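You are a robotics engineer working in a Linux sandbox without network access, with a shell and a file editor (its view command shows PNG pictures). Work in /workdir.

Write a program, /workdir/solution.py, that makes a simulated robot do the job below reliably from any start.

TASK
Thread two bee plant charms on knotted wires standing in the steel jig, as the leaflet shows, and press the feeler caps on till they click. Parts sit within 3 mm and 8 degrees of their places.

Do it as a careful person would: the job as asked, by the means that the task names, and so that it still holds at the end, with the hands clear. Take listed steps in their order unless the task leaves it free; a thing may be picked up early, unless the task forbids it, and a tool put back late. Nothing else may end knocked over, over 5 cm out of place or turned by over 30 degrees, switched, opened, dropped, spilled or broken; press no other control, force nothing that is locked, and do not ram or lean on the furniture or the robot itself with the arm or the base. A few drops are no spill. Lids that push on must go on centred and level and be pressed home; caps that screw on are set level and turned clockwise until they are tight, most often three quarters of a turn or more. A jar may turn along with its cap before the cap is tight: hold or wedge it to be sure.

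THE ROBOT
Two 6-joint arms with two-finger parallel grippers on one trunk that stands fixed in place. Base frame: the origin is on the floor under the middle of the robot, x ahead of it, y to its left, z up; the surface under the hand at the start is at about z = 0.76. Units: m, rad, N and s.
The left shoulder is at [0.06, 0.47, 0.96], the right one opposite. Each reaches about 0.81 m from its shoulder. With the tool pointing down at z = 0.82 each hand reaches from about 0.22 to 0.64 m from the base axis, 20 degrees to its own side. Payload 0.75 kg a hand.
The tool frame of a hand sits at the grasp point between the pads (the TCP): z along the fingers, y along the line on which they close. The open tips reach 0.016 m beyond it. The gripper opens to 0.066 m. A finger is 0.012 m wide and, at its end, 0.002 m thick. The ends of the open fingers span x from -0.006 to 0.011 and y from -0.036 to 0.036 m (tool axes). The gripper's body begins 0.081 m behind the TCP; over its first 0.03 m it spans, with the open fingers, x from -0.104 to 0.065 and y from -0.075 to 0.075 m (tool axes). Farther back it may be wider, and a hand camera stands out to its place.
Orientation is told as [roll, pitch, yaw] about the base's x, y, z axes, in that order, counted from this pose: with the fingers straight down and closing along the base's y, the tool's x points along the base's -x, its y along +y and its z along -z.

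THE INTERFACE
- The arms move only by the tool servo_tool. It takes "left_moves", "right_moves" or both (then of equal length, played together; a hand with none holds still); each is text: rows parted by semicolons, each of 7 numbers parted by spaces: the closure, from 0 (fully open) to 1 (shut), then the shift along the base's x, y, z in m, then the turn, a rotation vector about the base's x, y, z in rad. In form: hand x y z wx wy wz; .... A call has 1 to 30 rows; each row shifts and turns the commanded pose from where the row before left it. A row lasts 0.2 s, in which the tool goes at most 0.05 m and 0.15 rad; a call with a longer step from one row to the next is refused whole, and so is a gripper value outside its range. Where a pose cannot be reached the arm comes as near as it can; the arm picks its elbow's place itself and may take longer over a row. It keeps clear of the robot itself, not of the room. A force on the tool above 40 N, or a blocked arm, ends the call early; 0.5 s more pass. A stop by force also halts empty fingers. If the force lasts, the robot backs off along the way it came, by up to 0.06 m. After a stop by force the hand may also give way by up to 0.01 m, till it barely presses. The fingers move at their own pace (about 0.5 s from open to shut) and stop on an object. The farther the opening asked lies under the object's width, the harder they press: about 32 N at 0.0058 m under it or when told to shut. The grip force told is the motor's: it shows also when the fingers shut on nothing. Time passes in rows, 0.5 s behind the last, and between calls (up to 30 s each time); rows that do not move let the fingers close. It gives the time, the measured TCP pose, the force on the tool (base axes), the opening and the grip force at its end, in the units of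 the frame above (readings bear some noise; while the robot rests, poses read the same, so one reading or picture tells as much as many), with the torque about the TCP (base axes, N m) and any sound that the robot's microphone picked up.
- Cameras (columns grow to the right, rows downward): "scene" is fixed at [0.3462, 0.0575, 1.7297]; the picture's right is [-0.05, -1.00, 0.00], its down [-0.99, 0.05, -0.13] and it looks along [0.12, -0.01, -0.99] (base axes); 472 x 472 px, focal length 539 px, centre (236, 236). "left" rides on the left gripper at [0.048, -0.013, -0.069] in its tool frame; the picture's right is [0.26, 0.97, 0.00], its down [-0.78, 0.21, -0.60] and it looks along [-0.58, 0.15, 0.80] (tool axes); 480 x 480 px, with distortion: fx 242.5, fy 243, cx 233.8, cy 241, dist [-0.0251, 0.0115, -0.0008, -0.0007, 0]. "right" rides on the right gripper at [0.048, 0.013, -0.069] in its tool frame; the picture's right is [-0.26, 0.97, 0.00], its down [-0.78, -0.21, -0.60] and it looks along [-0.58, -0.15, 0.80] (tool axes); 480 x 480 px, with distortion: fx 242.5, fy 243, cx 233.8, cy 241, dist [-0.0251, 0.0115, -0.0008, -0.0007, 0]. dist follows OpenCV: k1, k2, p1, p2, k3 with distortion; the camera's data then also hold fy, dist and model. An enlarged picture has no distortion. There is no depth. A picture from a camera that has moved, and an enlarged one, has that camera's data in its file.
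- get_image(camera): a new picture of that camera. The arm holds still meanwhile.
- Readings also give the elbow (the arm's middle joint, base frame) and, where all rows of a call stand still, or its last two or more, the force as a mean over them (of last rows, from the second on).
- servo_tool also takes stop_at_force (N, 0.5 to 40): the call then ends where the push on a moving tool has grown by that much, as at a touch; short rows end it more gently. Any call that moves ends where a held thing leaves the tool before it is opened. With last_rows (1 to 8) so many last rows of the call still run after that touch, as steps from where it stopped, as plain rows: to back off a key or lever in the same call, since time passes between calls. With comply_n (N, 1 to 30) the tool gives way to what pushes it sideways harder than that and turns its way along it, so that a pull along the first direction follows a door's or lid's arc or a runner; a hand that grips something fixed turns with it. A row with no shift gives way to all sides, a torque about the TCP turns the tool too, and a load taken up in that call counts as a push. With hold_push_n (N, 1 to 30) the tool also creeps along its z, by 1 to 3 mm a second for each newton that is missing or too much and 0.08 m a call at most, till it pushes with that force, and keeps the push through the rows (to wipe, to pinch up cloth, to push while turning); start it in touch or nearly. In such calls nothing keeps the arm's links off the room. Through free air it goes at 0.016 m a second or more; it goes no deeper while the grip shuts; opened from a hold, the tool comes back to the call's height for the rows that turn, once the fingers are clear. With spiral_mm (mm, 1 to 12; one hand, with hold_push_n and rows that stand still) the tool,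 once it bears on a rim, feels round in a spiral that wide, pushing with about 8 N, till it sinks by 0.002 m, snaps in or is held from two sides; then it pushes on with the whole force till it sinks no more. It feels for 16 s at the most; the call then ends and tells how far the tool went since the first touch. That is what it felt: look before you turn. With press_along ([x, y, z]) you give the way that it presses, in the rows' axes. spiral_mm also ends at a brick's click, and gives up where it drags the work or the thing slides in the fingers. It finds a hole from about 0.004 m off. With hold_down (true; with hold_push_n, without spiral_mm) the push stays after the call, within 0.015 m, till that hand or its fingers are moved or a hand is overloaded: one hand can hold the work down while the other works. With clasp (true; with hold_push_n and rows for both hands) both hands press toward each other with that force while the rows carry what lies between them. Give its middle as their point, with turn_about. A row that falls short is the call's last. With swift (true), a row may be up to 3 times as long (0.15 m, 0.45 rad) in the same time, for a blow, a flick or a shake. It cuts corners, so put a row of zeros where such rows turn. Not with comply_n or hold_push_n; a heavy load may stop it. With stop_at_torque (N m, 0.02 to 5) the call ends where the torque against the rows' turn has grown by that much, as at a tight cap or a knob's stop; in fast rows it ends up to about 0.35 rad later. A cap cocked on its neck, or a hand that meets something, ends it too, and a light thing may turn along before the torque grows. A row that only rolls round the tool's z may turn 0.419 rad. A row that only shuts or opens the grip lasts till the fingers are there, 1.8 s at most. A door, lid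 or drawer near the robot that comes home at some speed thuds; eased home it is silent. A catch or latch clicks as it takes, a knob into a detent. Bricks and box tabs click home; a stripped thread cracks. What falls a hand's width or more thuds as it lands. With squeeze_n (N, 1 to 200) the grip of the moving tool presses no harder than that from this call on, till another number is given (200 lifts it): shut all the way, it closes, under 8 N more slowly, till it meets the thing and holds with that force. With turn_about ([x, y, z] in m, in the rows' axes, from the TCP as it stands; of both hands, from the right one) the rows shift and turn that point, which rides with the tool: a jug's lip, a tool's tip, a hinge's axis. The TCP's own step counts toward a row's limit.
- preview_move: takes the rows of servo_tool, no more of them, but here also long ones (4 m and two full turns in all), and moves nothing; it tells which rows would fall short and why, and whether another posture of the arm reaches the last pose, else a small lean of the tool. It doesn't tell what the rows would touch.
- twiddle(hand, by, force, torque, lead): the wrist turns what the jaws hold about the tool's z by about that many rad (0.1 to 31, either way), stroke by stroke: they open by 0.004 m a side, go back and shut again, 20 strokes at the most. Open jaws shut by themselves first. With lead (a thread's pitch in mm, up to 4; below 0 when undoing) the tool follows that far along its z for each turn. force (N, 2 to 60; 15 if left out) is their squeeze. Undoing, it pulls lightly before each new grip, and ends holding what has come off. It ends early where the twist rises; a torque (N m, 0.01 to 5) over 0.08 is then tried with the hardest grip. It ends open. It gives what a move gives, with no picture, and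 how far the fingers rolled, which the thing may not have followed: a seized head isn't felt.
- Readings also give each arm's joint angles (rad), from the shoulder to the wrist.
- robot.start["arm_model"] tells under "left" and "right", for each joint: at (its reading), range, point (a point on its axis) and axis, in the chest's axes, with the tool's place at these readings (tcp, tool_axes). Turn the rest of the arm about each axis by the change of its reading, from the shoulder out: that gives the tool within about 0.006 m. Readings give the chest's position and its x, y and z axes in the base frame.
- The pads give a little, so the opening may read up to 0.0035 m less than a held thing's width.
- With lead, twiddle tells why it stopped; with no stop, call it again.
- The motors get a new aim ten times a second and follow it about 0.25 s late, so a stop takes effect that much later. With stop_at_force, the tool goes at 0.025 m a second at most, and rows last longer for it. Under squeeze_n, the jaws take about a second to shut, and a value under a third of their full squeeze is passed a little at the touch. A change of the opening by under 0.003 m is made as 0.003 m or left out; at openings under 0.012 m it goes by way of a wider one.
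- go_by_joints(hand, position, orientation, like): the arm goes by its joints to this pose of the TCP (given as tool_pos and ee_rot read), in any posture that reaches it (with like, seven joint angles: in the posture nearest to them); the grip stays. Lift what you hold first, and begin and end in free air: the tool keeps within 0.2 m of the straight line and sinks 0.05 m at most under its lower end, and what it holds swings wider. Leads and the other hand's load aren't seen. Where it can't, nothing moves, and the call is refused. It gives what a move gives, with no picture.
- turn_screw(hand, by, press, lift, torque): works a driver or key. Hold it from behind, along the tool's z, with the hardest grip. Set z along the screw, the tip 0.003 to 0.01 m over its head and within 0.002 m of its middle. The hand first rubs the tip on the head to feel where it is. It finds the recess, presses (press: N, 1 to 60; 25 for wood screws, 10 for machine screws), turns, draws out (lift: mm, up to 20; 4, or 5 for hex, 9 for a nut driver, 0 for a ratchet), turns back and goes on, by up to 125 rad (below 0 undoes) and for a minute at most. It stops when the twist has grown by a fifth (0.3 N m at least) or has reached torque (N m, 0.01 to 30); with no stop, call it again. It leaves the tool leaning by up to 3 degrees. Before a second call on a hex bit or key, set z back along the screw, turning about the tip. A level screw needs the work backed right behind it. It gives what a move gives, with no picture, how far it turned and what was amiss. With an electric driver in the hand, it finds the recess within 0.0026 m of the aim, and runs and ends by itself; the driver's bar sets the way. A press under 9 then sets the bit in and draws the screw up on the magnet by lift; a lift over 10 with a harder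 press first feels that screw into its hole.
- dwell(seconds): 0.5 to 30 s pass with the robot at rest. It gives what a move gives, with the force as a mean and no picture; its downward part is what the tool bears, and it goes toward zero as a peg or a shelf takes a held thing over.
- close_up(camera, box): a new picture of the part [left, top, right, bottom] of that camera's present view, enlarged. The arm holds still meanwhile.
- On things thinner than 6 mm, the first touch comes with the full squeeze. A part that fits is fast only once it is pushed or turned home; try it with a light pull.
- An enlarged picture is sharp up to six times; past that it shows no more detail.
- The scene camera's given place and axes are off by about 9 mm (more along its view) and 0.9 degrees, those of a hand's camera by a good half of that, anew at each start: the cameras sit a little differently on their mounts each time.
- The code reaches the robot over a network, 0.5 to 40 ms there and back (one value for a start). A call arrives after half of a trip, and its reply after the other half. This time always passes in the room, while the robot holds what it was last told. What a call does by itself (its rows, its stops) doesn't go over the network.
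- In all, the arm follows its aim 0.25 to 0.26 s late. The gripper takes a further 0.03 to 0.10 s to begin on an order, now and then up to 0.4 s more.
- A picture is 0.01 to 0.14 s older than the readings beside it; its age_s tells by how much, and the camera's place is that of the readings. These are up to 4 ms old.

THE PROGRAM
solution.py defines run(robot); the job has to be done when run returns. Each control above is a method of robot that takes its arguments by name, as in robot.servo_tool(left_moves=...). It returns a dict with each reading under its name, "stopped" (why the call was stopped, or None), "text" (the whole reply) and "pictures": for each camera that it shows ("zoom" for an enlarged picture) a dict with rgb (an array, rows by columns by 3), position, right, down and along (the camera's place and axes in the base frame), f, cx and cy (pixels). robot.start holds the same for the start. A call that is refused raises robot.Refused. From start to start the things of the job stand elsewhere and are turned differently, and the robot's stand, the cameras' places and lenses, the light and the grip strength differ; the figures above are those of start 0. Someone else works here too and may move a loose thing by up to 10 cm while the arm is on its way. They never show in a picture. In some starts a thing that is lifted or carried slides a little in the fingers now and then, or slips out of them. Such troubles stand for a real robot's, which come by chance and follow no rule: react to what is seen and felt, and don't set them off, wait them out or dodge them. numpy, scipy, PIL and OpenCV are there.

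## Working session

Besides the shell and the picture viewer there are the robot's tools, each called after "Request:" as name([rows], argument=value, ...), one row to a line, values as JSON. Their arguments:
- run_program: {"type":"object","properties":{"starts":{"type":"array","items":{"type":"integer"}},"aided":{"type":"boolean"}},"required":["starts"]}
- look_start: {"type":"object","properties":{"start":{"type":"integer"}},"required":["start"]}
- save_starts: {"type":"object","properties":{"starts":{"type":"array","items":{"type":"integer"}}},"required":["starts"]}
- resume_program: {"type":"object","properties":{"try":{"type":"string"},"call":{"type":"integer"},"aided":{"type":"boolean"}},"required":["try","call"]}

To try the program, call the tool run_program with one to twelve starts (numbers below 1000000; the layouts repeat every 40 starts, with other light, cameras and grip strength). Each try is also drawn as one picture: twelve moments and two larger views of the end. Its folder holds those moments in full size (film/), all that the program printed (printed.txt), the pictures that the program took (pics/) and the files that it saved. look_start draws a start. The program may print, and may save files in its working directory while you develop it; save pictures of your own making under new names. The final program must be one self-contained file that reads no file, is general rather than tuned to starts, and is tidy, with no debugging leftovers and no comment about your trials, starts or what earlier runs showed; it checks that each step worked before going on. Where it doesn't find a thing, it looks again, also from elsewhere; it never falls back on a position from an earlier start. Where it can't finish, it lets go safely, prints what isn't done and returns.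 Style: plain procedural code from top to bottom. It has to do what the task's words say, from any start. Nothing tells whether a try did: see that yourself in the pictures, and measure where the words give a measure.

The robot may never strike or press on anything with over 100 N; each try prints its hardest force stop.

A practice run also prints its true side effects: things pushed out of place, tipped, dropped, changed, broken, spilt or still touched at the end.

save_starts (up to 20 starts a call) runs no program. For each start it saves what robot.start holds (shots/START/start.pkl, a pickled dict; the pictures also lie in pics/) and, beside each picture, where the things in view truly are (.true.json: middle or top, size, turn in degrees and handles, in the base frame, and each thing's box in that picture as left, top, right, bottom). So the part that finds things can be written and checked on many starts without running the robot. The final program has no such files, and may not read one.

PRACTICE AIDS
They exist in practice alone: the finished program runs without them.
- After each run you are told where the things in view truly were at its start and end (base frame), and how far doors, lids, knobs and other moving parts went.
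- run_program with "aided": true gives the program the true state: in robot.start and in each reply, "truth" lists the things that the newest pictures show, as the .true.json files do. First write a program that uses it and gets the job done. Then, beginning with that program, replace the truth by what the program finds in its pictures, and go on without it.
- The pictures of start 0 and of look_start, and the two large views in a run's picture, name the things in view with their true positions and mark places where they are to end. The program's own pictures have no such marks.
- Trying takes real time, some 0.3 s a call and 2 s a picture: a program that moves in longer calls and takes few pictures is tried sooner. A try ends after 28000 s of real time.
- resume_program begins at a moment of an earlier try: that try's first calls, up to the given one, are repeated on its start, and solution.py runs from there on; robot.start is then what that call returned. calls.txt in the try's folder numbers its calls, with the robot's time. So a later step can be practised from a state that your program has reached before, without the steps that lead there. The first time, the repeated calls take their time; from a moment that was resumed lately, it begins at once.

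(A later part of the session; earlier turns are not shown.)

```bash
cd /workdir; cat src/10_base.py
```

```text
"""Threads two bee charms on the wires of the jig and presses their caps on.

Lengths are in mm, angles in rad unless a name or comment says degrees. The world frame
lies on the table under the middle of the pin board: x away from the robot, y along the
board, z up. Poses are 4 x 4 matrices.
"""
import cv2
import numpy as np
from scipy.spatial import ConvexHull
from scipy.spatial.transform import Rotation

HANDS = ("left", "right")
SIDE = {"left": 1, "right": -1}
OTHER = {"left": "right", "right": "left"}
UP = np.array([0.0, 0.0, 1.0])
RNG = np.random.default_rng(0)

# What is known of the robot and the bench; run() fills it.
STATE = {}
ARM = {}


# ---------------------------------------------------------------- geometry

def unit(v):
    v = np.asarray(v, float)
    return v / (np.linalg.norm(v, axis=-1, keepdims=True) + 1e-12)


def length(v):
    return np.linalg.norm(v, axis=-1)


def frame(rotation=np.eye(3), place=(0, 0, 0)):
    rotation, place = np.asarray(rotation, float), np.asarray(place, float)
    pose = np.zeros(np.broadcast_shapes(rotation.shape[:-2], place.shape[:-1]) + (4, 4))
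    pose[..., :3, :3], pose[..., :3, 3], pose[..., 3, 3] = rotation, place, 1
    return pose


def shift(place):
    return frame(np.eye(3), place)


def spin(axis, angle):
    """Turn about the x, y or z axis (0, 1, 2)."""
    angle = np.asarray(angle, float)
    pose = np.tile(np.eye(4), angle.shape + (1, 1))
    a, b = (axis + 1) % 3, (axis + 2) % 3
    pose[..., a, a] = pose[..., b, b] = np.cos(angle)
    pose[..., b, a], pose[..., a, b] = np.sin(angle), -np.sin(angle)
    return pose


def inverse(pose):
    back = np.swapaxes(pose[..., :3, :3], -1, -2)
    return frame(back, -(back @ pose[..., :3, 3:])[..., 0])


def carry(pose, points):
    """Points given in a pose's frame, in the frame around it."""
    points = np.asarray(points, float)
    if points.ndim == 1:
        return pose[..., :3, :3] @ points + pose[..., :3, 3]
    return points @ np.swapaxes(pose[..., :3, :3], -1, -2) + pose[..., None, :3, 3]


def nudged(pose, twist):
    """The pose turned about its own origin by twist[:3] and shifted by twist[3:]."""
    return frame(Rotation.from_rotvec(twist[:3]).as_matrix() @ pose[:3, :3], pose[:3, 3] + twist[3:])


def twist_between(start, end):
    turn = Rotation.from_matrix(end[:3, :3] @ start[:3, :3].T).as_rotvec()
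    return np.r_[turn, end[:3, 3] - start[:3, 3]]


def yaw_of(pose):
    return np.arctan2(pose[..., 1, 0], pose[..., 0, 0])


def pointing(place, heading, lean, roll=0):
    """Tool pose with the fingers leaning from straight down toward a heading (degrees)."""
    heading, lean, roll = np.radians(heading), np.radians(lean), np.radians(roll)
    return shift(place) @ spin(2, heading) @ spin(1, np.pi - lean) @ spin(2, roll)


# ---------------------------------------------------------------- kinematics

SHOULDER = np.array([60.0, 470.0, 960.0])
UPPER_ARM = np.array([59.55, 0.0, 300.0])
FOREARM, WRIST = 300.0, 199.8
# The elbow stays bent and the wrist keeps to one side of its straight position.
JOINT_LOW = np.array([-3.0, -1.7, 0.45, -2.95, 0.3, -2.95])
JOINT_HIGH = np.array([3.0, 1.17, 2.9, 2.95, 2.1, 2.95])
# Half the play of each joint: how far its aim can run ahead before friction lets it follow.
PLAY = np.array([2.4, 14.5, 7.5, 2.8, 3.6, 3.0]) * 1e-3
TREMOR = np.array([0.9, 1.3, 2.2, 1.6, 1.3, 2.0]) * 1e-3  # the scatter of the motors' aims
STIFFNESS = np.array([200.0, 260.0, 280.0, 70.0, 125.0, 70.0]) * 1e3  # N mm for each rad


def links(hand, joints):
    """Poses of the elbow, the wrist and the tool in the robot's base frame, by the drawing."""
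    q, side = np.moveaxis(np.asarray(joints, float), -1, 0), SIDE[hand]
    elbow = shift(SHOULDER * [1, side, 1]) @ spin(2, -side * q[0]) @ spin(1, q[1]) @ shift(UPPER_ARM) @ spin(1, q[2])
    wrist = elbow @ shift(FOREARM * UP) @ spin(2, -side * q[3]) @ spin(1, q[4])
    return elbow, wrist, wrist @ spin(2, -side * q[5]) @ shift(WRIST * UP)


def solve_joints(hand, tool):
    """The inverse of links(); NaN where the wrist is out of reach."""
    side, upper = SIDE[hand], length(UPPER_ARM)
    wrist = carry(tool, -WRIST * UP) - SHOULDER * [1, side, 1]
    heading = np.arctan2(wrist[..., 1], wrist[..., 0])
    cosine = (length(wrist) ** 2 - upper ** 2 - FOREARM ** 2) / (2 * upper * FOREARM)
    bend = np.arccos(np.where(np.abs(cosine) < 1, cosine, np.nan))
    crank = np.arctan2(UPPER_ARM[0], UPPER_ARM[2])
    lift = (np.arctan2(length(wrist[..., :2]), wrist[..., 2]) - crank
            - np.arctan2(FOREARM * np.sin(bend), upper + FOREARM * cosine))
    m = spin(1, -lift - bend - crank) @ spin(2, -heading) @ tool
    return np.stack([-side * heading, lift, bend + crank, -side * np.arctan2(m[..., 1, 2], m[..., 0, 2]),
                     np.arccos(np.clip(m[..., 2, 2], -1, 1)), -side * np.arctan2(m[..., 2, 1], -m[..., 2, 0])], -1)


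def jacobian(hand, joints):
    """Turn and shift of the tool (rows) for each joint (columns), in the base frame."""
    tools = links(hand, joints + np.vstack([np.zeros(6), np.eye(6) * 1e-6]))[2]
    return np.array([twist_between(tools[0], moved) for moved in tools[1:]]).T / 1e-6


def tool_pose(hand, joints=None):
    """Where the tool truly is in the world at these joint readings (default: now)."""
    arm = ARM[hand]
    return arm["base"] @ links(hand, (arm["joints"] if joints is None else joints) + arm["offsets"])[2]


def joints_for(hand, tool):
    """Joint readings that put the tool at a world pose; NaN where there are none in range."""
    joints = solve_joints(hand, inverse(ARM[hand]["base"]) @ tool) - ARM[hand]["offsets"]
    return np.where(((joints > JOINT_LOW) & (joints < JOINT_HIGH)).all(-1, keepdims=True), joints, np.nan)


def sag(hand, joints):
    """How far each joint hangs beyond its aim under the arm's weight, and its play there."""
    wrist = links(hand, joints)[1][..., :2, 3] - SHOULDER[:2] * [1, SIDE[hand]]
    load = length(wrist)[..., None] / 510 * np.eye(6)[1] + (1 - np.eye(6)[1])
    return np.array([0, 19.0, 9.0, 0, 0, 0]) * 1e-3 * load, ARM[hand]["play"] * load


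# ---------------------------------------------------------------- moving the arms

def take_readings(reply):
    """Merges the joint and tool readings of a reply, and notes sounds and whether a held part is gone."""
    STATE["reply"] = reply
    STATE["heard"] += str(reply.get("heard", ""))
    for hand in HANDS:
        arm = ARM[hand]
        joints = np.delete(np.array(reply[hand + "_joint angles"], float), 2)
        read = frame(Rotation.from_euler("xyz", reply[hand + "_ee_rot"]).as_matrix(),
                     np.array(reply[hand + "_tool_pos"]) * 1e3) @ spin(1, np.pi)
        weight = np.repeat([0.53 / 0.8, 0.53e-3 / 0.12], 3)
        rows = np.vstack([jacobian(hand, joints) * weight[:, None], np.eye(6)])
        gap = twist_between(links(hand, joints)[2], read) * weight
        arm["joints"] = joints + np.linalg.lstsq(rows, np.r_[gap, np.zeros(6)], rcond=None)[0]
        arm["opening"] = reply[hand + "_opening"] * 1e3
        if arm["held"] and arm["opening"] < arm["held"]["width"] - 2.5:
            log("LOST", arm["held"]["kind"], arm["opening"])  #DEV
            forget(arm["held"])
            arm["held"] = None
        if arm["held"]:
            arm["held"]["pose"] = tool_pose(hand) @ arm["held"]["grip"]


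def all_but(thing):
    return [other for other in STATE["things"] if other is not thing]


def forget(thing):
    STATE["things"] = all_but(thing)


def settle_aim(hand):
    """After a long move the motors' aims are known only to lie within the joints' play."""
    arm = ARM[hand]
    hang, play = sag(hand, arm["joints"])
    rest = arm["joints"] - hang
    arm["aim"] = rest + np.clip(arm.get("aim", rest) - rest, -play, play)
    arm["unsure"][:, 0, 0], arm["unsure"][:, 0, 1], arm["unsure"][:, 1, 0] = (0.5 * play + 1e-3) ** 2, 0, 0


def learn_play(hand, moved):
    """A joint that has just moved trails its aim by its play: a Kalman step for the aim and the play."""
    arm = ARM[hand]
    hang, play = sag(hand, arm["joints"])
    slack = arm["aim"] + hang - arm["joints"]
    way = np.where(np.abs(moved) > 1.3e-3, np.sign(moved), np.sign(slack) * (np.abs(slack) > play))
    arm["unsure"][:, 0, 0] += 0.7e-3 ** 2
    for joint in np.flatnonzero(way):
        row = np.array([1, -way[joint] * play[joint] / arm["play"][joint]])
        spread, surprise = arm["unsure"][joint] @ row, way[joint] * play[joint] - slack[joint]
        variance = row @ spread + TREMOR[joint] ** 2
        gain = spread / variance / (1 + (surprise ** 2 / variance / 7) ** 2)
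        arm["aim"][joint] += gain[0] * surprise
        arm["play"][joint] = np.clip(arm["play"][joint] + gain[1] * surprise, 0.6 * PLAY[joint], 1.7 * PLAY[joint])
        arm["unsure"][joint] -= np.outer(gain, spread)


def send_rows(hand, twists, **options):
    """Plays up to 30 rows of turns and shifts (base frame). False if the robot stopped them."""
    text = ";".join("%.4f %.6f %.6f %.6f %.6f %.6f %.6f" % (ARM[hand]["closure"], *row[3:] / 1e3, *row[:3]) for row in twists)
    reply = STATE["robot"].servo_tool(**{hand + "_moves": text}, **options)
    take_readings(reply)
    if reply["stopped"]:
        ARM[hand]["aim"] = ARM[hand]["joints"].copy()
        settle_aim(hand)
    TRACE.append((hand, np.array(twists).sum(0), ARM[hand]["aim"].copy(), ARM[hand]["joints"], reply["clock"], reply["stopped"], np.r_[reply[hand + "_force"], reply[hand + "_torque"]], ARM[hand]["opening"], reply[hand + "_finger_force"]))  #DEV
    note(hand, reply)  #DEV
    return not reply["stopped"]


def send_aims(hand, aims):
    """Takes the motors' aims through these joint angles, one row for each."""
    tools = links(hand, np.vstack([ARM[hand]["aim"], aims]))[2]
    rows = [twist_between(a, b) for a, b in zip(tools, tools[1:])]
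    parts = [int(max(length(row[3:]) / 48, length(row[:3]) / 0.145)) + 1 for row in rows]
    ARM[hand]["aim"] = np.array(aims[-1])
    return send_rows(hand, ([row / n for row, n in zip(rows, parts) for _ in range(n)] + [np.zeros(6)])[:30])


def relax(hand):
    """Takes the aims back to where the arm is, so that it no longer presses on anything."""
    rest = ARM[hand]["joints"] - sag(hand, ARM[hand]["joints"])[0]
    send_aims(hand, np.linspace(ARM[hand]["aim"], rest, int(np.abs(rest - ARM[hand]["aim"]).max() / 0.02) + 2)[1:])
    settle_aim(hand)


def follow(hand, corners, pace=30.0):
    """Runs along straight lines in joint space, aiming past sag and play. Pace is in mm a row."""
    arm, path = ARM[hand], [ARM[hand]["joints"]]
    for corner in corners:
        tools = links(hand, np.linspace(path[-1], corner, 9))[2]
        steps = np.array([twist_between(a, b) for a, b in zip(tools, tools[1:])])
        count = 8 * max(length(steps[:, :3]).max() / 0.1, length(steps[:, 3:]).max() / pace,
                        np.abs(corner - path[-1]).max() / 8 / 0.15)
        path += list(np.linspace(path[-1], corner, int(count) + 2)[1:])
    path = np.array(path)
    hang, play = sag(hand, path[1:])
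    aims = path[1:] - hang + play * np.tanh(np.diff(path, axis=0) / 5e-4)
    for first in range(0, len(aims), 24):
        wanted = path[:first + 25][-1]
        done = send_aims(hand, aims[first:first + 24]) and np.abs(arm["joints"] - wanted).max() < 0.06
        if not done and pushed(hand, 7):
            relax(hand)
        settle_aim(hand)
        if not done:
            log("fell short", hand, arm["joints"], wanted, STATE["reply"]["text"][:300])  #DEV
            return False
    return True


def pushed(hand, by=5.0):
    """Whether the force on the tool is more than the joints' friction explains, which is mostly level."""
    return length(np.multiply(STATE["reply"][hand + "_force"], [0.4, 0.4, 1])) > by


def tip_slopes(hand, tip):
    """Where a tool point is in the world, and how far it goes for each joint's turn."""
    places = carry(tool_pose(hand, ARM[hand]["joints"] + np.vstack([np.zeros(6), np.eye(6) * 1e-6])), tip)
    return places[0], (places[1:] - places[0]) / 1e-6


def step_to(hand, tip, goal, heading):
    """One pure shift of the aim that brings a tool point on along a heading, toward a world goal.

    Turns are taken in coarse jumps, so fine moves only shift. The shift is chosen by trying many
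    against the joints' play and the scatter of the motors' aims.
    """
    arm, before = ARM[hand], ARM[hand]["joints"]
    hang, play = sag(hand, before)
    per_shift = arm["base"][:3, :3] @ np.linalg.inv(jacobian(hand, arm["aim"]))[:, 3:].T
    place, per_joint = tip_slopes(hand, tip)
    scatter = RNG.normal(0, 0.5, (12, 1, 3)) @ per_shift + RNG.normal(0, 1, (12, 1, 6)) * np.sqrt(arm["unsure"][:, 0, 0])
    slacks = arm["aim"] + hang - before + np.vstack([scatter, -scatter])
    best, least = goal - place, 0.8 * (goal - place) @ heading
    for spread, count in ((4.0, 500), (1.5, 200), (0.6, 150), (0.25, 80)):
        shifts = best + np.vstack([np.zeros(3), RNG.normal(0, spread, (count, 3))])
        shifts += np.outer(np.maximum(least - shifts @ heading, 0), heading)
        ahead = slacks + shifts @ per_shift
        miss = (ahead - np.clip(ahead, -play, play)) @ per_joint + place - goal
        cost = (miss ** 2).sum(-1) - 0.5 * miss[..., 2] ** 2 - 0.4 * (miss @ heading) ** 2
        best = shifts[(cost.mean(0) + 0.002 * length(shifts) ** 2).argmin()]
    best = best @ arm["base"][:3, :3]
    aim = solve_joints(hand, shift(best) @ links(hand, arm["aim"])[2])
    if np.isnan(aim).any():
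        return False
    arm["aim"], count = aim, int(length(best) / 5) + 1
    done = send_rows(hand, [np.r_[0, 0, 0, best / count]] * count + [np.zeros(6)])
    if not pushed(hand, 4):
        learn_play(hand, arm["joints"] - before)
    return done


def glide(hand, tip, goal, stride=4.0, within=1.0, heading=None):
    """Brings a tool point to a world goal in small steps that never turn back. False if it is held up.

    It comes along the given heading, or else straight from where it is.
    """
    heading = unit(goal - carry(tool_pose(hand), tip) if heading is None else heading)
    for _ in range(int(length(goal - carry(tool_pose(hand), tip)) / stride) + 14):
        left = (goal - carry(tool_pose(hand), tip)) @ heading
        log("    glide", carry(tool_pose(hand), tip) - goal + left * heading, round(left, 1), STATE["reply"][hand + "_force"])  #DEV
        if left < within:
            return True
        ahead = goal - heading * (left - left / np.ceil(left / stride))
        if not step_to(hand, tip, ahead, heading) or pushed(hand):
            break
    return (goal - carry(tool_pose(hand), tip)) @ heading < within


def set_fingers(hand, opening, squeeze=200):
    ARM[hand]["closure"] = float(np.clip(1 - opening / 66, 0, 1))
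    send_rows(hand, [np.zeros(6)] * 2, squeeze_n=squeeze)
```

```bash
cd /workdir; cat src/15_room.py src/20_camera.py
```

```text
# ---------------------------------------------------------------- the hand's shape, obstacles and paths

TIP = 16.3  # the fingers end this far beyond the tool's origin
PAD = np.array([4.0, 0.0, 13.0])  # where they hold small things
BOARD, MAT, MAT_TOP = np.array([85.0, 200.0]), np.array([79.0, 194.0]), 10.1
JIG_MIDDLE, JIG, JIG_TOP = np.array([10.0, 0.0]), np.array([24.0, 55.0]), 38.0
BLOCKS, BLOCK_TOP, DISH = np.array([[54.0, 95.0], [54.0, -95.0]]), 34.0, (160.0, 275.0)
PEGS = [(x, y * side) for x, y in ((2, 90), (2, 130), (2, 172), (54, 158), (-50, 105), (-50, 155)) for side in (1, -1)]
PARK = (-190, 330, 270)


def finger_section(depth, opening):
    """Limits in x and the inner and outer y of a finger at a depth behind its end."""
    inner, root = opening / 2 + 0.108 * min(depth, 34), max(depth - 34, 0)
    return (max(-0.9 - 0.364 * depth - 0.1 * root, -32), 8.8 + 0.2 * depth + 0.25 * root,
            inner, inner + min(1.45 + 0.34 * depth + 0.45 * root, 28))


def finger_balls(opening):
    """The fingers as balls (x, y, z, radius) in the tool frame, with more margin farther from the tips."""
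    balls = []
    for depth in (0.7, 3.5, 7, 11.5, 17, 25, 35, 47, 60, 74):
        low, high, inner, outer = finger_section(depth, opening)
        radius = (outer - inner) / 2
        for x in np.linspace(low + radius, high - radius, 4 if depth < 10 else 3):
            balls += [(x, side * (inner + radius), TIP - depth, radius + 0.06 * depth) for side in (1, -1)]
    return balls


def hand_balls(hand, opening):
    balls = finger_balls(opening) + [(x, y, -88, 27) for x in (-12, 12) for y in (-58, -29, 0, 29, 58)]
    balls += [(*(ARM[hand]["mount"][:3, 3] + [3, 0, -11]), 18), (32, -13 * SIDE[hand], -84, 12)]
    balls += [(-10, 0, -125, 40), (-10, 0, -160, 40), (0, 0, -200, 42), (-55, 0, -120, 22), (-95, 10, -116, 36), (-95, -10, -116, 36)]
    return np.array(balls, float)


def arm_balls(hand, joints, opening, load=None):
    """Centres in the world and radii of the balls of a hand, its forearm and what it holds."""
    balls = hand_balls(hand, opening)
    balls = balls if load is None else np.vstack([load, balls])
    elbow, wrist, tool = (ARM[hand]["base"] @ link for link in links(hand, joints + ARM[hand]["offsets"]))
    forearm = carry(elbow, np.outer([0, 60, 120, 180, 235], UP))
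    return np.concatenate([carry(tool, balls[:, :3]), forearm], -2), np.r_[balls[:, 3], [36.0] * 5]


def boxes(centres, halves=0.0, radii=0.0):
    """Obstacles are rounded boxes: centre, half sizes, radius."""
    centres = np.reshape(centres, (-1, 3))
    return np.hstack([centres, np.broadcast_to(halves, centres.shape), np.broadcast_to(radii, len(centres))[:, None]])


def bench():
    """Table, board, jig, blocks, dish, pegs, the clutter behind and beside them, and the robot's trunk."""
    return np.vstack([
        boxes([0, 0, -50], [1000, 1000, 50]), boxes([0, 0, 0], [*BOARD, MAT_TOP]),
        boxes(STATE["jig"][:3, 3], np.abs(STATE["jig"][:3, :3]) @ [*JIG, JIG_TOP]),
        boxes([[*block, 0] for block in BLOCKS], [11, 11, BLOCK_TOP]), boxes([*DISH, 0], [36, 36, 5], 22),
        boxes([[*peg, 11] for peg in PEGS], 0, 5), boxes([[*peg, 15] for peg in PEGS], [0, 0, 5], 1),
        boxes([400, 0, 0], [195, 1000, 270]), boxes([[0, 700, 0], [0, -700, 0]], [1000, 310, 110]),
        boxes(carry(ARM["left"]["base"], [0, 0, 700]), [165, 560, 230])])


def obstacles(hand, without=(), anywhere=20):
    """Everything that a hand keeps clear of, but for the named things. An unseen part of some height may lie anywhere."""
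    other = OTHER[hand]
    centres, radii = arm_balls(other, np.array([ARM[other]["joints"], *ARM[other]["sweep"]]), ARM[other]["opening"])
    stout = (radii > 6) | (np.arange(len(radii)) % 4 == 0)
    found = [bench(), boxes([0, 0, 0], [1000, 1000, anywhere]), boxes([0, 0, 0], [*BOARD, MAT_TOP + anywhere])]
    found += [boxes(balls[stout], 0, radii[stout] + 8) for balls in centres]
    found += [thing_boxes(thing) for thing in STATE["things"] if all(thing is not skip for skip in without)]
    return np.vstack(found)


def gaps(centres, radii, things, far=30.0):
    """Free distance from each ball to the nearest obstacle, up to a distance that counts as far."""
    flat, sizes = np.float32(centres).reshape(-1, 3), np.broadcast_to(radii, centres.shape[:-1]).ravel()
    order = np.argsort(flat[:, 2] - sizes)
    flat, sizes = flat[order].T.copy(), np.float32(sizes[order])
    low, high = np.minimum.accumulate(flat - sizes, 1) - far, np.maximum.accumulate(flat + sizes, 1) + far
    reach = things[:, 3:6] + things[:, 6:]
    counts = np.searchsorted(flat[2] - sizes, things[:, 2] + reach[:, 2] + far)
    near = (counts > 0) & ((things[:, :3] + reach > low[:, counts - 1].T) & (things[:, :3] - reach < high[:, counts - 1].T)).all(1)
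    nearest = far + sizes
    for thing, count in zip(np.float32(things[near]), counts[near]):
        outside = np.abs(flat[:, :count] - thing[:3, None]) - thing[3:6, None]
        distance = np.sqrt((np.maximum(outside, 0) ** 2).sum(0)) + np.minimum(outside.max(0), 0)
        np.minimum(nearest[:count], distance - thing[6], out=nearest[:count])
    found = np.empty_like(nearest)
    found[order] = nearest - sizes
    return found.reshape(centres.shape[:-1])


def clearance(hand, joints, opening, things, load=None, far=15.0):
    """Least free distance of the arm in each posture, also between its wrist box and its own forearm."""
    centres, radii = arm_balls(hand, joints, opening, load)
    own = length(centres[..., -7:-5, None, :] - centres[..., None, -5:, :]).min((-1, -2)) - 62
    return np.minimum(gaps(centres, radii, things, far).min(-1), np.where(own < 0, own, far))


def free_way(hand, goal, margin, wander):
    """Postures that lead to a goal posture clear of everything, lifting over things if need be; None if none do."""
    arm, held = ARM[hand], ARM[hand]["held"]
    start, things = arm["joints"], obstacles(hand, [held])
    load = None if held is None else load_balls(held["kind"], held["grip"])
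    ends = clearance(hand, np.array([start, goal]), arm["opening"], things, load) - 1.5
    if ends[1] < -2:
        log("goal blocked", hand, ends)  #DEV
        return None
    raised = [lift * np.eye(6)[1] for lift in (0, 0.05, 0.12, 0.22, 0.35)]
    ways = [[start - a, goal - b] for a in raised for b in raised if not wander]
    ways.sort(key=lambda way: -way[0][1] - way[1][1])
    for _ in range(150):
        middle = (start + goal) / 2 + RNG.normal(0, [0.25, 0.2, 0.25, 0.4, 0.3, 0.4]) - raised[4]
        ways.append([start - raised[RNG.integers(5)], np.clip(middle, JOINT_LOW, JOINT_HIGH), goal - raised[RNG.integers(5)]])
    for way in ways:
        corners = [start] + way + [goal]
        path = np.vstack([np.linspace(a, b, int(np.abs(b - a) @ [70, 70, 50, 20, 25, 12]) + 2)
                          for a, b in zip(corners, corners[1:])])
        tips = tool_pose(hand, path)[:, :3, 3]
        needed = np.minimum(ends[0] + 0.15 * length(tips - tips[0]), ends[1] + 0.15 * length(tips - tips[-1]))
        needed = np.minimum(needed, margin)
        if all((clearance(hand, path[first::5], arm["opening"], things, load) >= needed[first::5]).all()
               for first in (0, 2, 4, 1, 3)):
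            return [b for a, b in zip(corners, corners[1:]) if np.abs(b - a).max() > 1e-6] or [goal]
    log("no way for", hand, ends)  #DEV
    return None


def travel(hand, goal, margin=12.0):
    """Goes to a posture, by another way if the arm falls short. False if it doesn't get there."""
    for attempt in range(0 if np.isnan(goal).any() else 3):
        corners = free_way(hand, goal, margin, attempt > 0)
        if corners is None or follow(hand, corners):
            return corners is not None
    return False


def park(hand):
    goal = joints_for(hand, pointing(np.multiply(PARK, [1, SIDE[hand], 1]), 0, 0))
    return np.abs(goal - ARM[hand]["joints"]).max() < 0.05 or travel(hand, goal)


def straight(hand, goal, pace=10.0):
    """Takes the tool along a straight line to a pose, or as far along it as the arm reaches."""
    start = tool_pose(hand)
    twist = twist_between(start, goal)
    count = int(length(twist[3:]) / 15 + length(twist[:3]) / 0.1) + 1
    poses = np.array([nudged(start, twist * share) for share in np.linspace(0, 1, count + 1)[1:]])
    corners = solve_joints(hand, inverse(ARM[hand]["base"]) @ poses) - ARM[hand]["offsets"]
    jumps = np.abs(np.diff(np.vstack([ARM[hand]["joints"], corners]), axis=0)).max(1)
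    usable = (jumps < 0.5) & ((corners > JOINT_LOW - 0.08) & (corners < JOINT_HIGH + 0.08)).all(1)
    corners = corners[np.cumsum(~usable) == 0]
    return len(corners) > 0 and follow(hand, corners, pace) and len(corners) == count


# ---------------------------------------------------------------- pictures

def camera_frame(picture):
    left, _, right = np.linalg.svd(np.array([picture["right"], picture["down"], picture["along"]]).T)
    return frame(left @ right, np.array(picture["position"]) * 1e3)


def make_view(picture, pose):
    return dict(rgb=np.asarray(picture["rgb"], np.float32), pose=pose, f=picture["f"],
                centre=np.array([picture["cx"], picture["cy"]]) - 0.5)


def camera_pose(camera):
    return STATE["scene"] if camera == "scene" else tool_pose(camera) @ ARM[camera]["mount"]


def project(view, points):
    local = carry(inverse(view["pose"]), points)
    return local[..., :2] / np.maximum(local[..., 2:], 1) * view["f"] + view["centre"]


def rays(view, pixels):
    """World directions through pixels, scaled to a depth of one."""
    flat = (np.asarray(pixels, float) - view["centre"]) / view["f"]
    return np.concatenate([flat, np.ones_like(flat[..., :1])], -1) @ view["pose"][:3, :3].T


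def look(camera, at=None, span=60.0):
    """An undistorted picture: the whole view, or about span mm across around a world point."""
    whole = STATE["robot"].start["pictures"][camera]
    size, pose = whole["rgb"].shape[0], camera_pose(camera)
    middle, half = np.full(2, size / 2), size / 2
    if at is not None:
        local = carry(inverse(pose), at)
        half = np.clip(span / 2 / max(local[2], 1) * whole["f"], size / 12, size / 2)
        middle = np.clip(project(make_view(whole, pose), at), half, size - half)
    box = [float(edge) for edge in np.r_[middle - half, middle + half]]
    view = make_view(STATE["robot"].close_up(camera=camera, box=box)["pictures"]["zoom"], pose)
    view["camera"] = camera
    view["arms"] = {hand: (ARM[hand]["joints"], ARM[hand]["opening"]) for hand in HANDS}
    keep(view)  #DEV
    return view


def sample(image, pixels):
    """Interpolates a grey or colour image; the border goes on outside it."""
    flat = np.float32(pixels).reshape(-1, pixels.shape[-2] if pixels.ndim > 2 else 1, 2)
    values = cv2.remap(image, flat, None, cv2.INTER_LINEAR, borderMode=cv2.BORDER_REPLICATE)
    return values.reshape(pixels.shape[:-1] + image.shape[2:])


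def in_picture(view, pixels, border=3):
    return ((pixels > border) & (pixels < len(view["rgb"]) - 1 - border)).all(-1)


def peak(scores, places):
    """Place and height of the highest score in each row, between the samples."""
    index, row = scores[:, 1:-1].argmax(1) + 1, np.arange(len(scores))
    before, top, after = scores[row, index - 1], scores[row, index], scores[row, index + 1]
    bend = np.clip((before - after) / (2 * (before - 2 * top + after) - 1e-9), -1, 1)
    return places[index] + bend * (places[1] - places[0]), top


def pixel_slopes(view, points, normals):
    """How many pixels each point moves along its picture normal for 1 mm along each world axis."""
    local = carry(inverse(view["pose"]), points)
    inward = -(normals * local[:, :2]).sum(1, keepdims=True) / local[:, 2:]
    return np.hstack([normals, inward]) @ view["pose"][:3, :3].T * view["f"] / local[:, 2:]


# ---------------------------------------------------------------- the board, and calibration on it

TABLE_HEIGHT = 760.0
# Tool places and attitudes (heading, lean, roll) for the left hand; the right hand mirrors them.
CALIBRATION_POSES = (
    (-130, 90, 250, -10, 0, 0), (-120, 130, 190, -5, 35, 0), (-150, 40, 180, -20, 15, 35), (-40, 190, 185, -85, 30, -10),
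    (-110, 220, 200, -60, -10, -30), (20, 120, 230, -50, 35, 130), (10, 90, 230, -35, 35, -130), (-60, 60, 190, -50, 25, 10))


def blueness(view):
    return cv2.GaussianBlur(view["rgb"][..., 2] - view["rgb"][..., 0], (0, 0), 0.7)


def find_board(pictures):
    """Rough pose of the board in the base frame, from its blue mat."""
    grid = np.stack(np.meshgrid(np.arange(200, 850, 5.0), np.arange(-500, 500, 5.0), [TABLE_HEIGHT + MAT_TOP]), -1)[:, :, 0]
    votes = np.zeros(grid.shape[:2], np.float32)
    for camera, picture in pictures.items():
        view = make_view(picture, camera_frame(picture))
        pixels = project(view, grid)
        blue, bright = sample(blueness(view), pixels) > 25, sample(view["rgb"].max(2), pixels) > 70
        votes += np.where(blue, 1, -0.5 * bright) * in_picture(view, pixels) * (1 if camera == "scene" else 0.3)
    best = (-np.inf, None)
    for yaw in np.radians(np.arange(-40, 41, 2)):
        local = np.abs(carry(spin(2, -yaw), grid[:91, :91] - grid[45, 45])[..., :2]) - MAT
        mat = np.where(local.max(-1) < 0, 1, -1.0 * (local.max(-1) < 25)).astype(np.float32)
        fit = cv2.filter2D(votes, -1, mat, borderType=cv2.BORDER_CONSTANT)
        if fit.max() > best[0]:
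            place = grid[np.unravel_index(fit.argmax(), fit.shape)]
            best = (fit.max(), shift(place - MAT_TOP * UP) @ spin(2, yaw))
    return best[1]


def board_edges():
    """Points on the edges of the mat and of the jig's top: place, direction, way to the blue side, on the mat."""
    rows = []
    for middle, half, height, way in ((0, MAT, MAT_TOP, -1), (JIG_MIDDLE, JIG, JIG_TOP, 1)):
        for across in (0, 1):
            out, along = np.eye(3)[across], np.eye(3)[1 - across]
            for side in (-1, 1):
                for run in np.arange(2, 2 * half[1 - across], 4.5) - half[1 - across]:
                    place = np.r_[middle + np.zeros(2), height] + out * side * half[across] + along * run
                    rows.append(np.r_[place, along, out * side * way, way < 0])
    rows = np.array(rows)
    return rows[:, :3], rows[:, 3:6], rows[:, 6:9], rows[:, 9] > 0


def rising_edge(image, usable, pixels, normals, reach):
    places = np.arange(-reach - 1.5, reach + 1.6, 0.5)
    line = pixels[:, None] + places[:, None] * normals[:, None]
    values = sample(image, line)
    rise = (values[:, 4:] - values[:, :-4]) * (in_picture(dict(rgb=image), line) & (sample(usable, line) > 0.9))[:, 2:-2]
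    return peak(rise, places[2:-2])


def fit_board(view, reaches):
    """Camera pose from the board's edges, with its covariance; None if too little of them shows."""
    view, start = dict(view), view["pose"]
    points, along, to_blue, on_mat = board_edges()
    blue, not_red = blueness(view), cv2.GaussianBlur(-view["rgb"][..., 0], (0, 0), 0.5)
    dark = (cv2.GaussianBlur(view["rgb"].max(2), (0, 0), 1) < 62) & (blue < 12)
    usable = 1 - cv2.dilate(np.float32(dark), np.ones((7, 7)))
    for reach in reaches:
        pixels = project(view, points)
        normals = unit(project(view, points + along * 0.1) - pixels)[:, ::-1] * [-1, 1]
        normals *= np.sign(((project(view, points + to_blue * 0.1) - pixels) * normals).sum(1))[:, None]
        gap, rise = rising_edge(blue, usable, pixels, normals, reach)
        good = (rise > np.where(on_mat, 35, 14)) & (on_mat | (reach < 15))
        good &= carry(inverse(view["pose"]), points)[:, 2] > 20
        if reach <= 3:
            sharper, rise = rising_edge(not_red, usable, pixels, normals, reach)
            good, gap = good & (rise > 10) & (np.abs(sharper - gap) < 1.2), sharper
        if good.sum() < 40:
            return None
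        seen, normals = (pixels + gap[:, None] * normals)[good], normals[good]
        for slack in (3, 3, 1, 1, 1, 1):
            miss = ((seen - project(view, points[good])) * normals).sum(1)
            slopes = pixel_slopes(view, points[good], normals)
            rows = -np.hstack([np.cross(points[good] - view["pose"][:3, 3], slopes), slopes])
            scale = max(0.4, 0.15 * reach) * slack
            weight = 1 / (1 + (miss / scale) ** 2) ** 2
            prior = np.diag(np.repeat([0.08, 15.0], 3) ** -2) * scale ** 2 * (10 if reach > 5 else 0.1)
            normal = rows.T @ (rows * weight[:, None]) + prior
            pull = rows.T @ (weight * miss) - prior @ twist_between(start, view["pose"])
            view["pose"] = nudged(view["pose"], np.linalg.solve(normal, pull))
    fitting = np.abs(miss) < 0.8
    if fitting.sum() < 40 or fitting.mean() < 0.7:
        return None
    return view["pose"], np.linalg.inv(normal) * 0.8 ** 2


def calibrate(hand, sightings, drawn_base, drawn_mount, pad_seen=None):
    """Fits joint offsets, the arm's base and the camera's mount to (joints, camera pose, covariance) sightings."""
    spread = np.r_[0.03, 0.03, 0.03, 0.05, 0.05, 0.08, 0.01, 0.01, 0.04, 20, 20, 6, 0.008, 0.008, 0.008, 5, 5, 5]
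    floor = np.diag(np.repeat([1.5e-3, 0.4], 3) ** 2)
    whiten = [np.linalg.inv(np.linalg.cholesky(covariance + floor)) for _, _, covariance in sightings]
    joints = np.array([sighting[0] for sighting in sightings])
    shoulder = shift(SHOULDER * [1, SIDE[hand], 1])

    def misses(scaled):
        values = scaled * spread
        ARM[hand].update(offsets=values[:6], mount=nudged(drawn_mount, values[12:]),
                         base=nudged(drawn_base @ shoulder, values[6:12]) @ inverse(shoulder))
        cameras = tool_pose(hand, joints) @ ARM[hand]["mount"]
        pad = np.zeros(3) if pad_seen is None else (carry(ARM[hand]["mount"], pad_seen) - PAD) / [0.15, 0.05, 0.25]
        return np.array([w @ twist_between(camera, seen[1]) for w, camera, seen in zip(whiten, cameras, sightings)]
                        + [np.r_[pad, 0, 0, 0]])

    scaled, trust = np.zeros(18), np.ones((len(sightings) + 1, 1))
    for _ in range(6):
        miss = misses(scaled)
        rows = np.array([((misses(scaled + step) - miss) * trust).ravel() for step in np.eye(18) * 1e-4]).T / 1e-4
        scaled -= np.linalg.solve(rows.T @ rows + np.eye(18), rows.T @ (miss * trust).ravel() + scaled)
        trust = 1 / np.sqrt(1 + (length(misses(scaled))[:, None] / 5) ** 2)
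    return length(misses(scaled))[:-1]


def find_pad(hand, views):
    """Where the middle of the pads lies in the camera's frame, from the outline of the fingers."""
    SHAPES["fingers"] = fingers_shape(ARM[hand]["opening"])
    aloft = shift(600 * UP)
    copies = [dict(view, pose=aloft @ ARM[hand]["mount"], arms={}) for view in views]
    fit = refine("fingers", aloft @ shift(PAD), copies, [0.01] * len(views), (0.002, 0.002, 0.002, 2, 2, 2),
                 reaches=(2.5, 2.5, 1.5, 1, 0.7, 0.7))
    log("pad", hand, fit["pose"][:3, 3] - 600 * UP - PAD, round(fit["score"], 2))  #DEV
    return carry(inverse(copies[0]["pose"]), fit["pose"][:3, 3])


def calibrate_arm(hand):
    """Looks at the board from several postures and fits the arm's true geometry. Returns the views."""
    side, drawn = SIDE[hand], (ARM[hand]["base"], ARM[hand]["mount"])
    views, sightings = [], []
    for x, y, z, heading, lean, roll in CALIBRATION_POSES:
        joints = joints_for(hand, pointing((x, y * side, z), heading * side, lean, roll * side))
        if np.isnan(joints[0]) or not travel(hand, joints):
            log("calibration pose left out", hand, x, y, z)  #DEV
            continue
        views.append(look(hand))
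        fit = fit_board(views[-1], (30, 20, 12, 6, 3, 2) if len(sightings) < 4 else (12, 6, 3, 2))
        if fit:
            sightings.append((ARM[hand]["joints"], *fit))
            calibrate(hand, sightings, *drawn)
    sightings = []
    for view in views:
        view["pose"] = tool_pose(hand, view["arms"][hand][0]) @ ARM[hand]["mount"]
        fit = fit_board(view, (12, 6, 3, 2))
        if fit:
            sightings.append((view["arms"][hand][0], *fit))
            view["pose"] = fit[0]
    miss = calibrate(hand, sightings, *drawn, find_pad(hand, views)) if sightings else np.zeros(0)
    log("calibrated", hand, len(views), miss.round(1), (ARM[hand]["offsets"] * 1e3).round(0), twist_between(drawn[1], ARM[hand]["mount"]) * [1e3, 1e3, 1e3, 1, 1, 1])  #DEV
    return views if (miss < 8).sum() >= 4 else None


def wake(robot):
    """Takes the first readings and a first guess at where the board and the cameras are."""
    STATE.clear()
    STATE.update(robot=robot, things=[], capped=[], heard="", jig=shift([*JIG_MIDDLE, 0]))
    pictures = robot.start["pictures"]
    base = inverse(find_board(pictures))
    for hand in HANDS:
        ARM[hand] = dict(base=base, offsets=np.zeros(6), closure=0.0, held=None, sweep=[], play=PLAY.copy(),
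                         unsure=np.array([np.diag([0, (share * play) ** 2]) for play, share in zip(PLAY, (0.3, 0.1, 0.1, 0.2, 0.15, 0.2))]))
    take_readings(robot.start)
    for hand in HANDS:
        settle_aim(hand)
        ARM[hand]["mount"] = inverse(links(hand, ARM[hand]["joints"])[2]) @ camera_frame(pictures[hand])
    STATE["scene"] = base @ camera_frame(pictures["scene"])


# ---------------------------------------------------------------- places to look from

def effort(hand, joints):
    """How far postures are from the present one, with a surcharge near the ends of the joints' ranges."""
    room = np.minimum(joints - JOINT_LOW, JOINT_HIGH - joints)
    return np.abs(joints - ARM[hand]["joints"]) @ [1, 1, 1, 0.4, 0.5, 0.3] + 8 * np.maximum(0.2 - room, 0).sum(-1)


def viewpoints(hand, at, size, distances, elevations, count=14000):
    """Random free postures from which neither arm hides a thing of some size from a hand's camera, and the cameras' places."""
    arm, other, draw = ARM[hand], ARM[OTHER[hand]], lambda low, high: RNG.uniform(low, high, count)
    distance, aside = draw(*distances), np.radians(draw(-8, 42))
    sight = shift(at) @ spin(2, draw(-np.pi, np.pi)) @ spin(1, np.radians(90 + draw(*elevations)))
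    tools = (sight @ shift(-np.outer(distance, UP)) @ spin(2, RNG.vonmises(0, 1.0, count)) @ spin(1, aside)
             @ shift(-arm["mount"][:3, 3]))
    joints = joints_for(hand, tools)
    fingers = np.array(finger_balls(arm["opening"]))
    offsets = fingers[:, :3] - arm["mount"][:3, 3]
    ahead = np.c_[-np.sin(aside), np.zeros(count), np.cos(aside)] @ offsets.T
    off_line = np.sqrt(np.maximum(length(offsets) ** 2 - ahead ** 2, 0)) - fingers[:, 3]
    usable = ~np.isnan(joints[:, 0]) & (off_line > ahead / distance[:, None] * size / 2).all(1)
    joints, cameras = joints[usable], (tools[usable] @ arm["mount"])[:, :3, 3]
    if len(joints):
        centres, radii = arm_balls(OTHER[hand], other["joints"], other["opening"])
        line = at + (cameras - at)[:, None] * np.linspace(0.15, 0.9, 16)[:, None]
        usable = gaps(line, np.zeros(1), boxes(centres[radii > 9], 0, radii[radii > 9])).min(1) > 5
        usable &= clearance(hand, joints, arm["opening"], obstacles(hand)) > 12
        joints, cameras = joints[usable], cameras[usable]
    return joints, cameras


def place_camera(hand, marks, size, distances, elevations, dislike, without):
    """Brings a hand's camera to where it sees some world points. dislike() is a cost for the side that it looks from."""
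    at, other = marks.mean(0), OTHER[hand]
    if ARM[hand]["opening"] < 60:
        set_fingers(hand, 66)
    joints, cameras = viewpoints(hand, at, size, distances, elevations)
    cost = 0.25 * effort(hand, joints) + length(cameras - at) / 100 + dislike(unit(cameras - at))
    solids = screens(dict(camera=hand, arms={other: (ARM[other]["joints"], ARM[other]["opening"])}), without)
    choices = np.argsort(cost)[:500]
    cost = cost[choices] + [6 * hidden(cameras[choice], marks, solids).any(1).mean() for choice in choices]
    return any(travel(hand, joints[choice]) for choice in choices[np.argsort(cost)[:24:6]])
```

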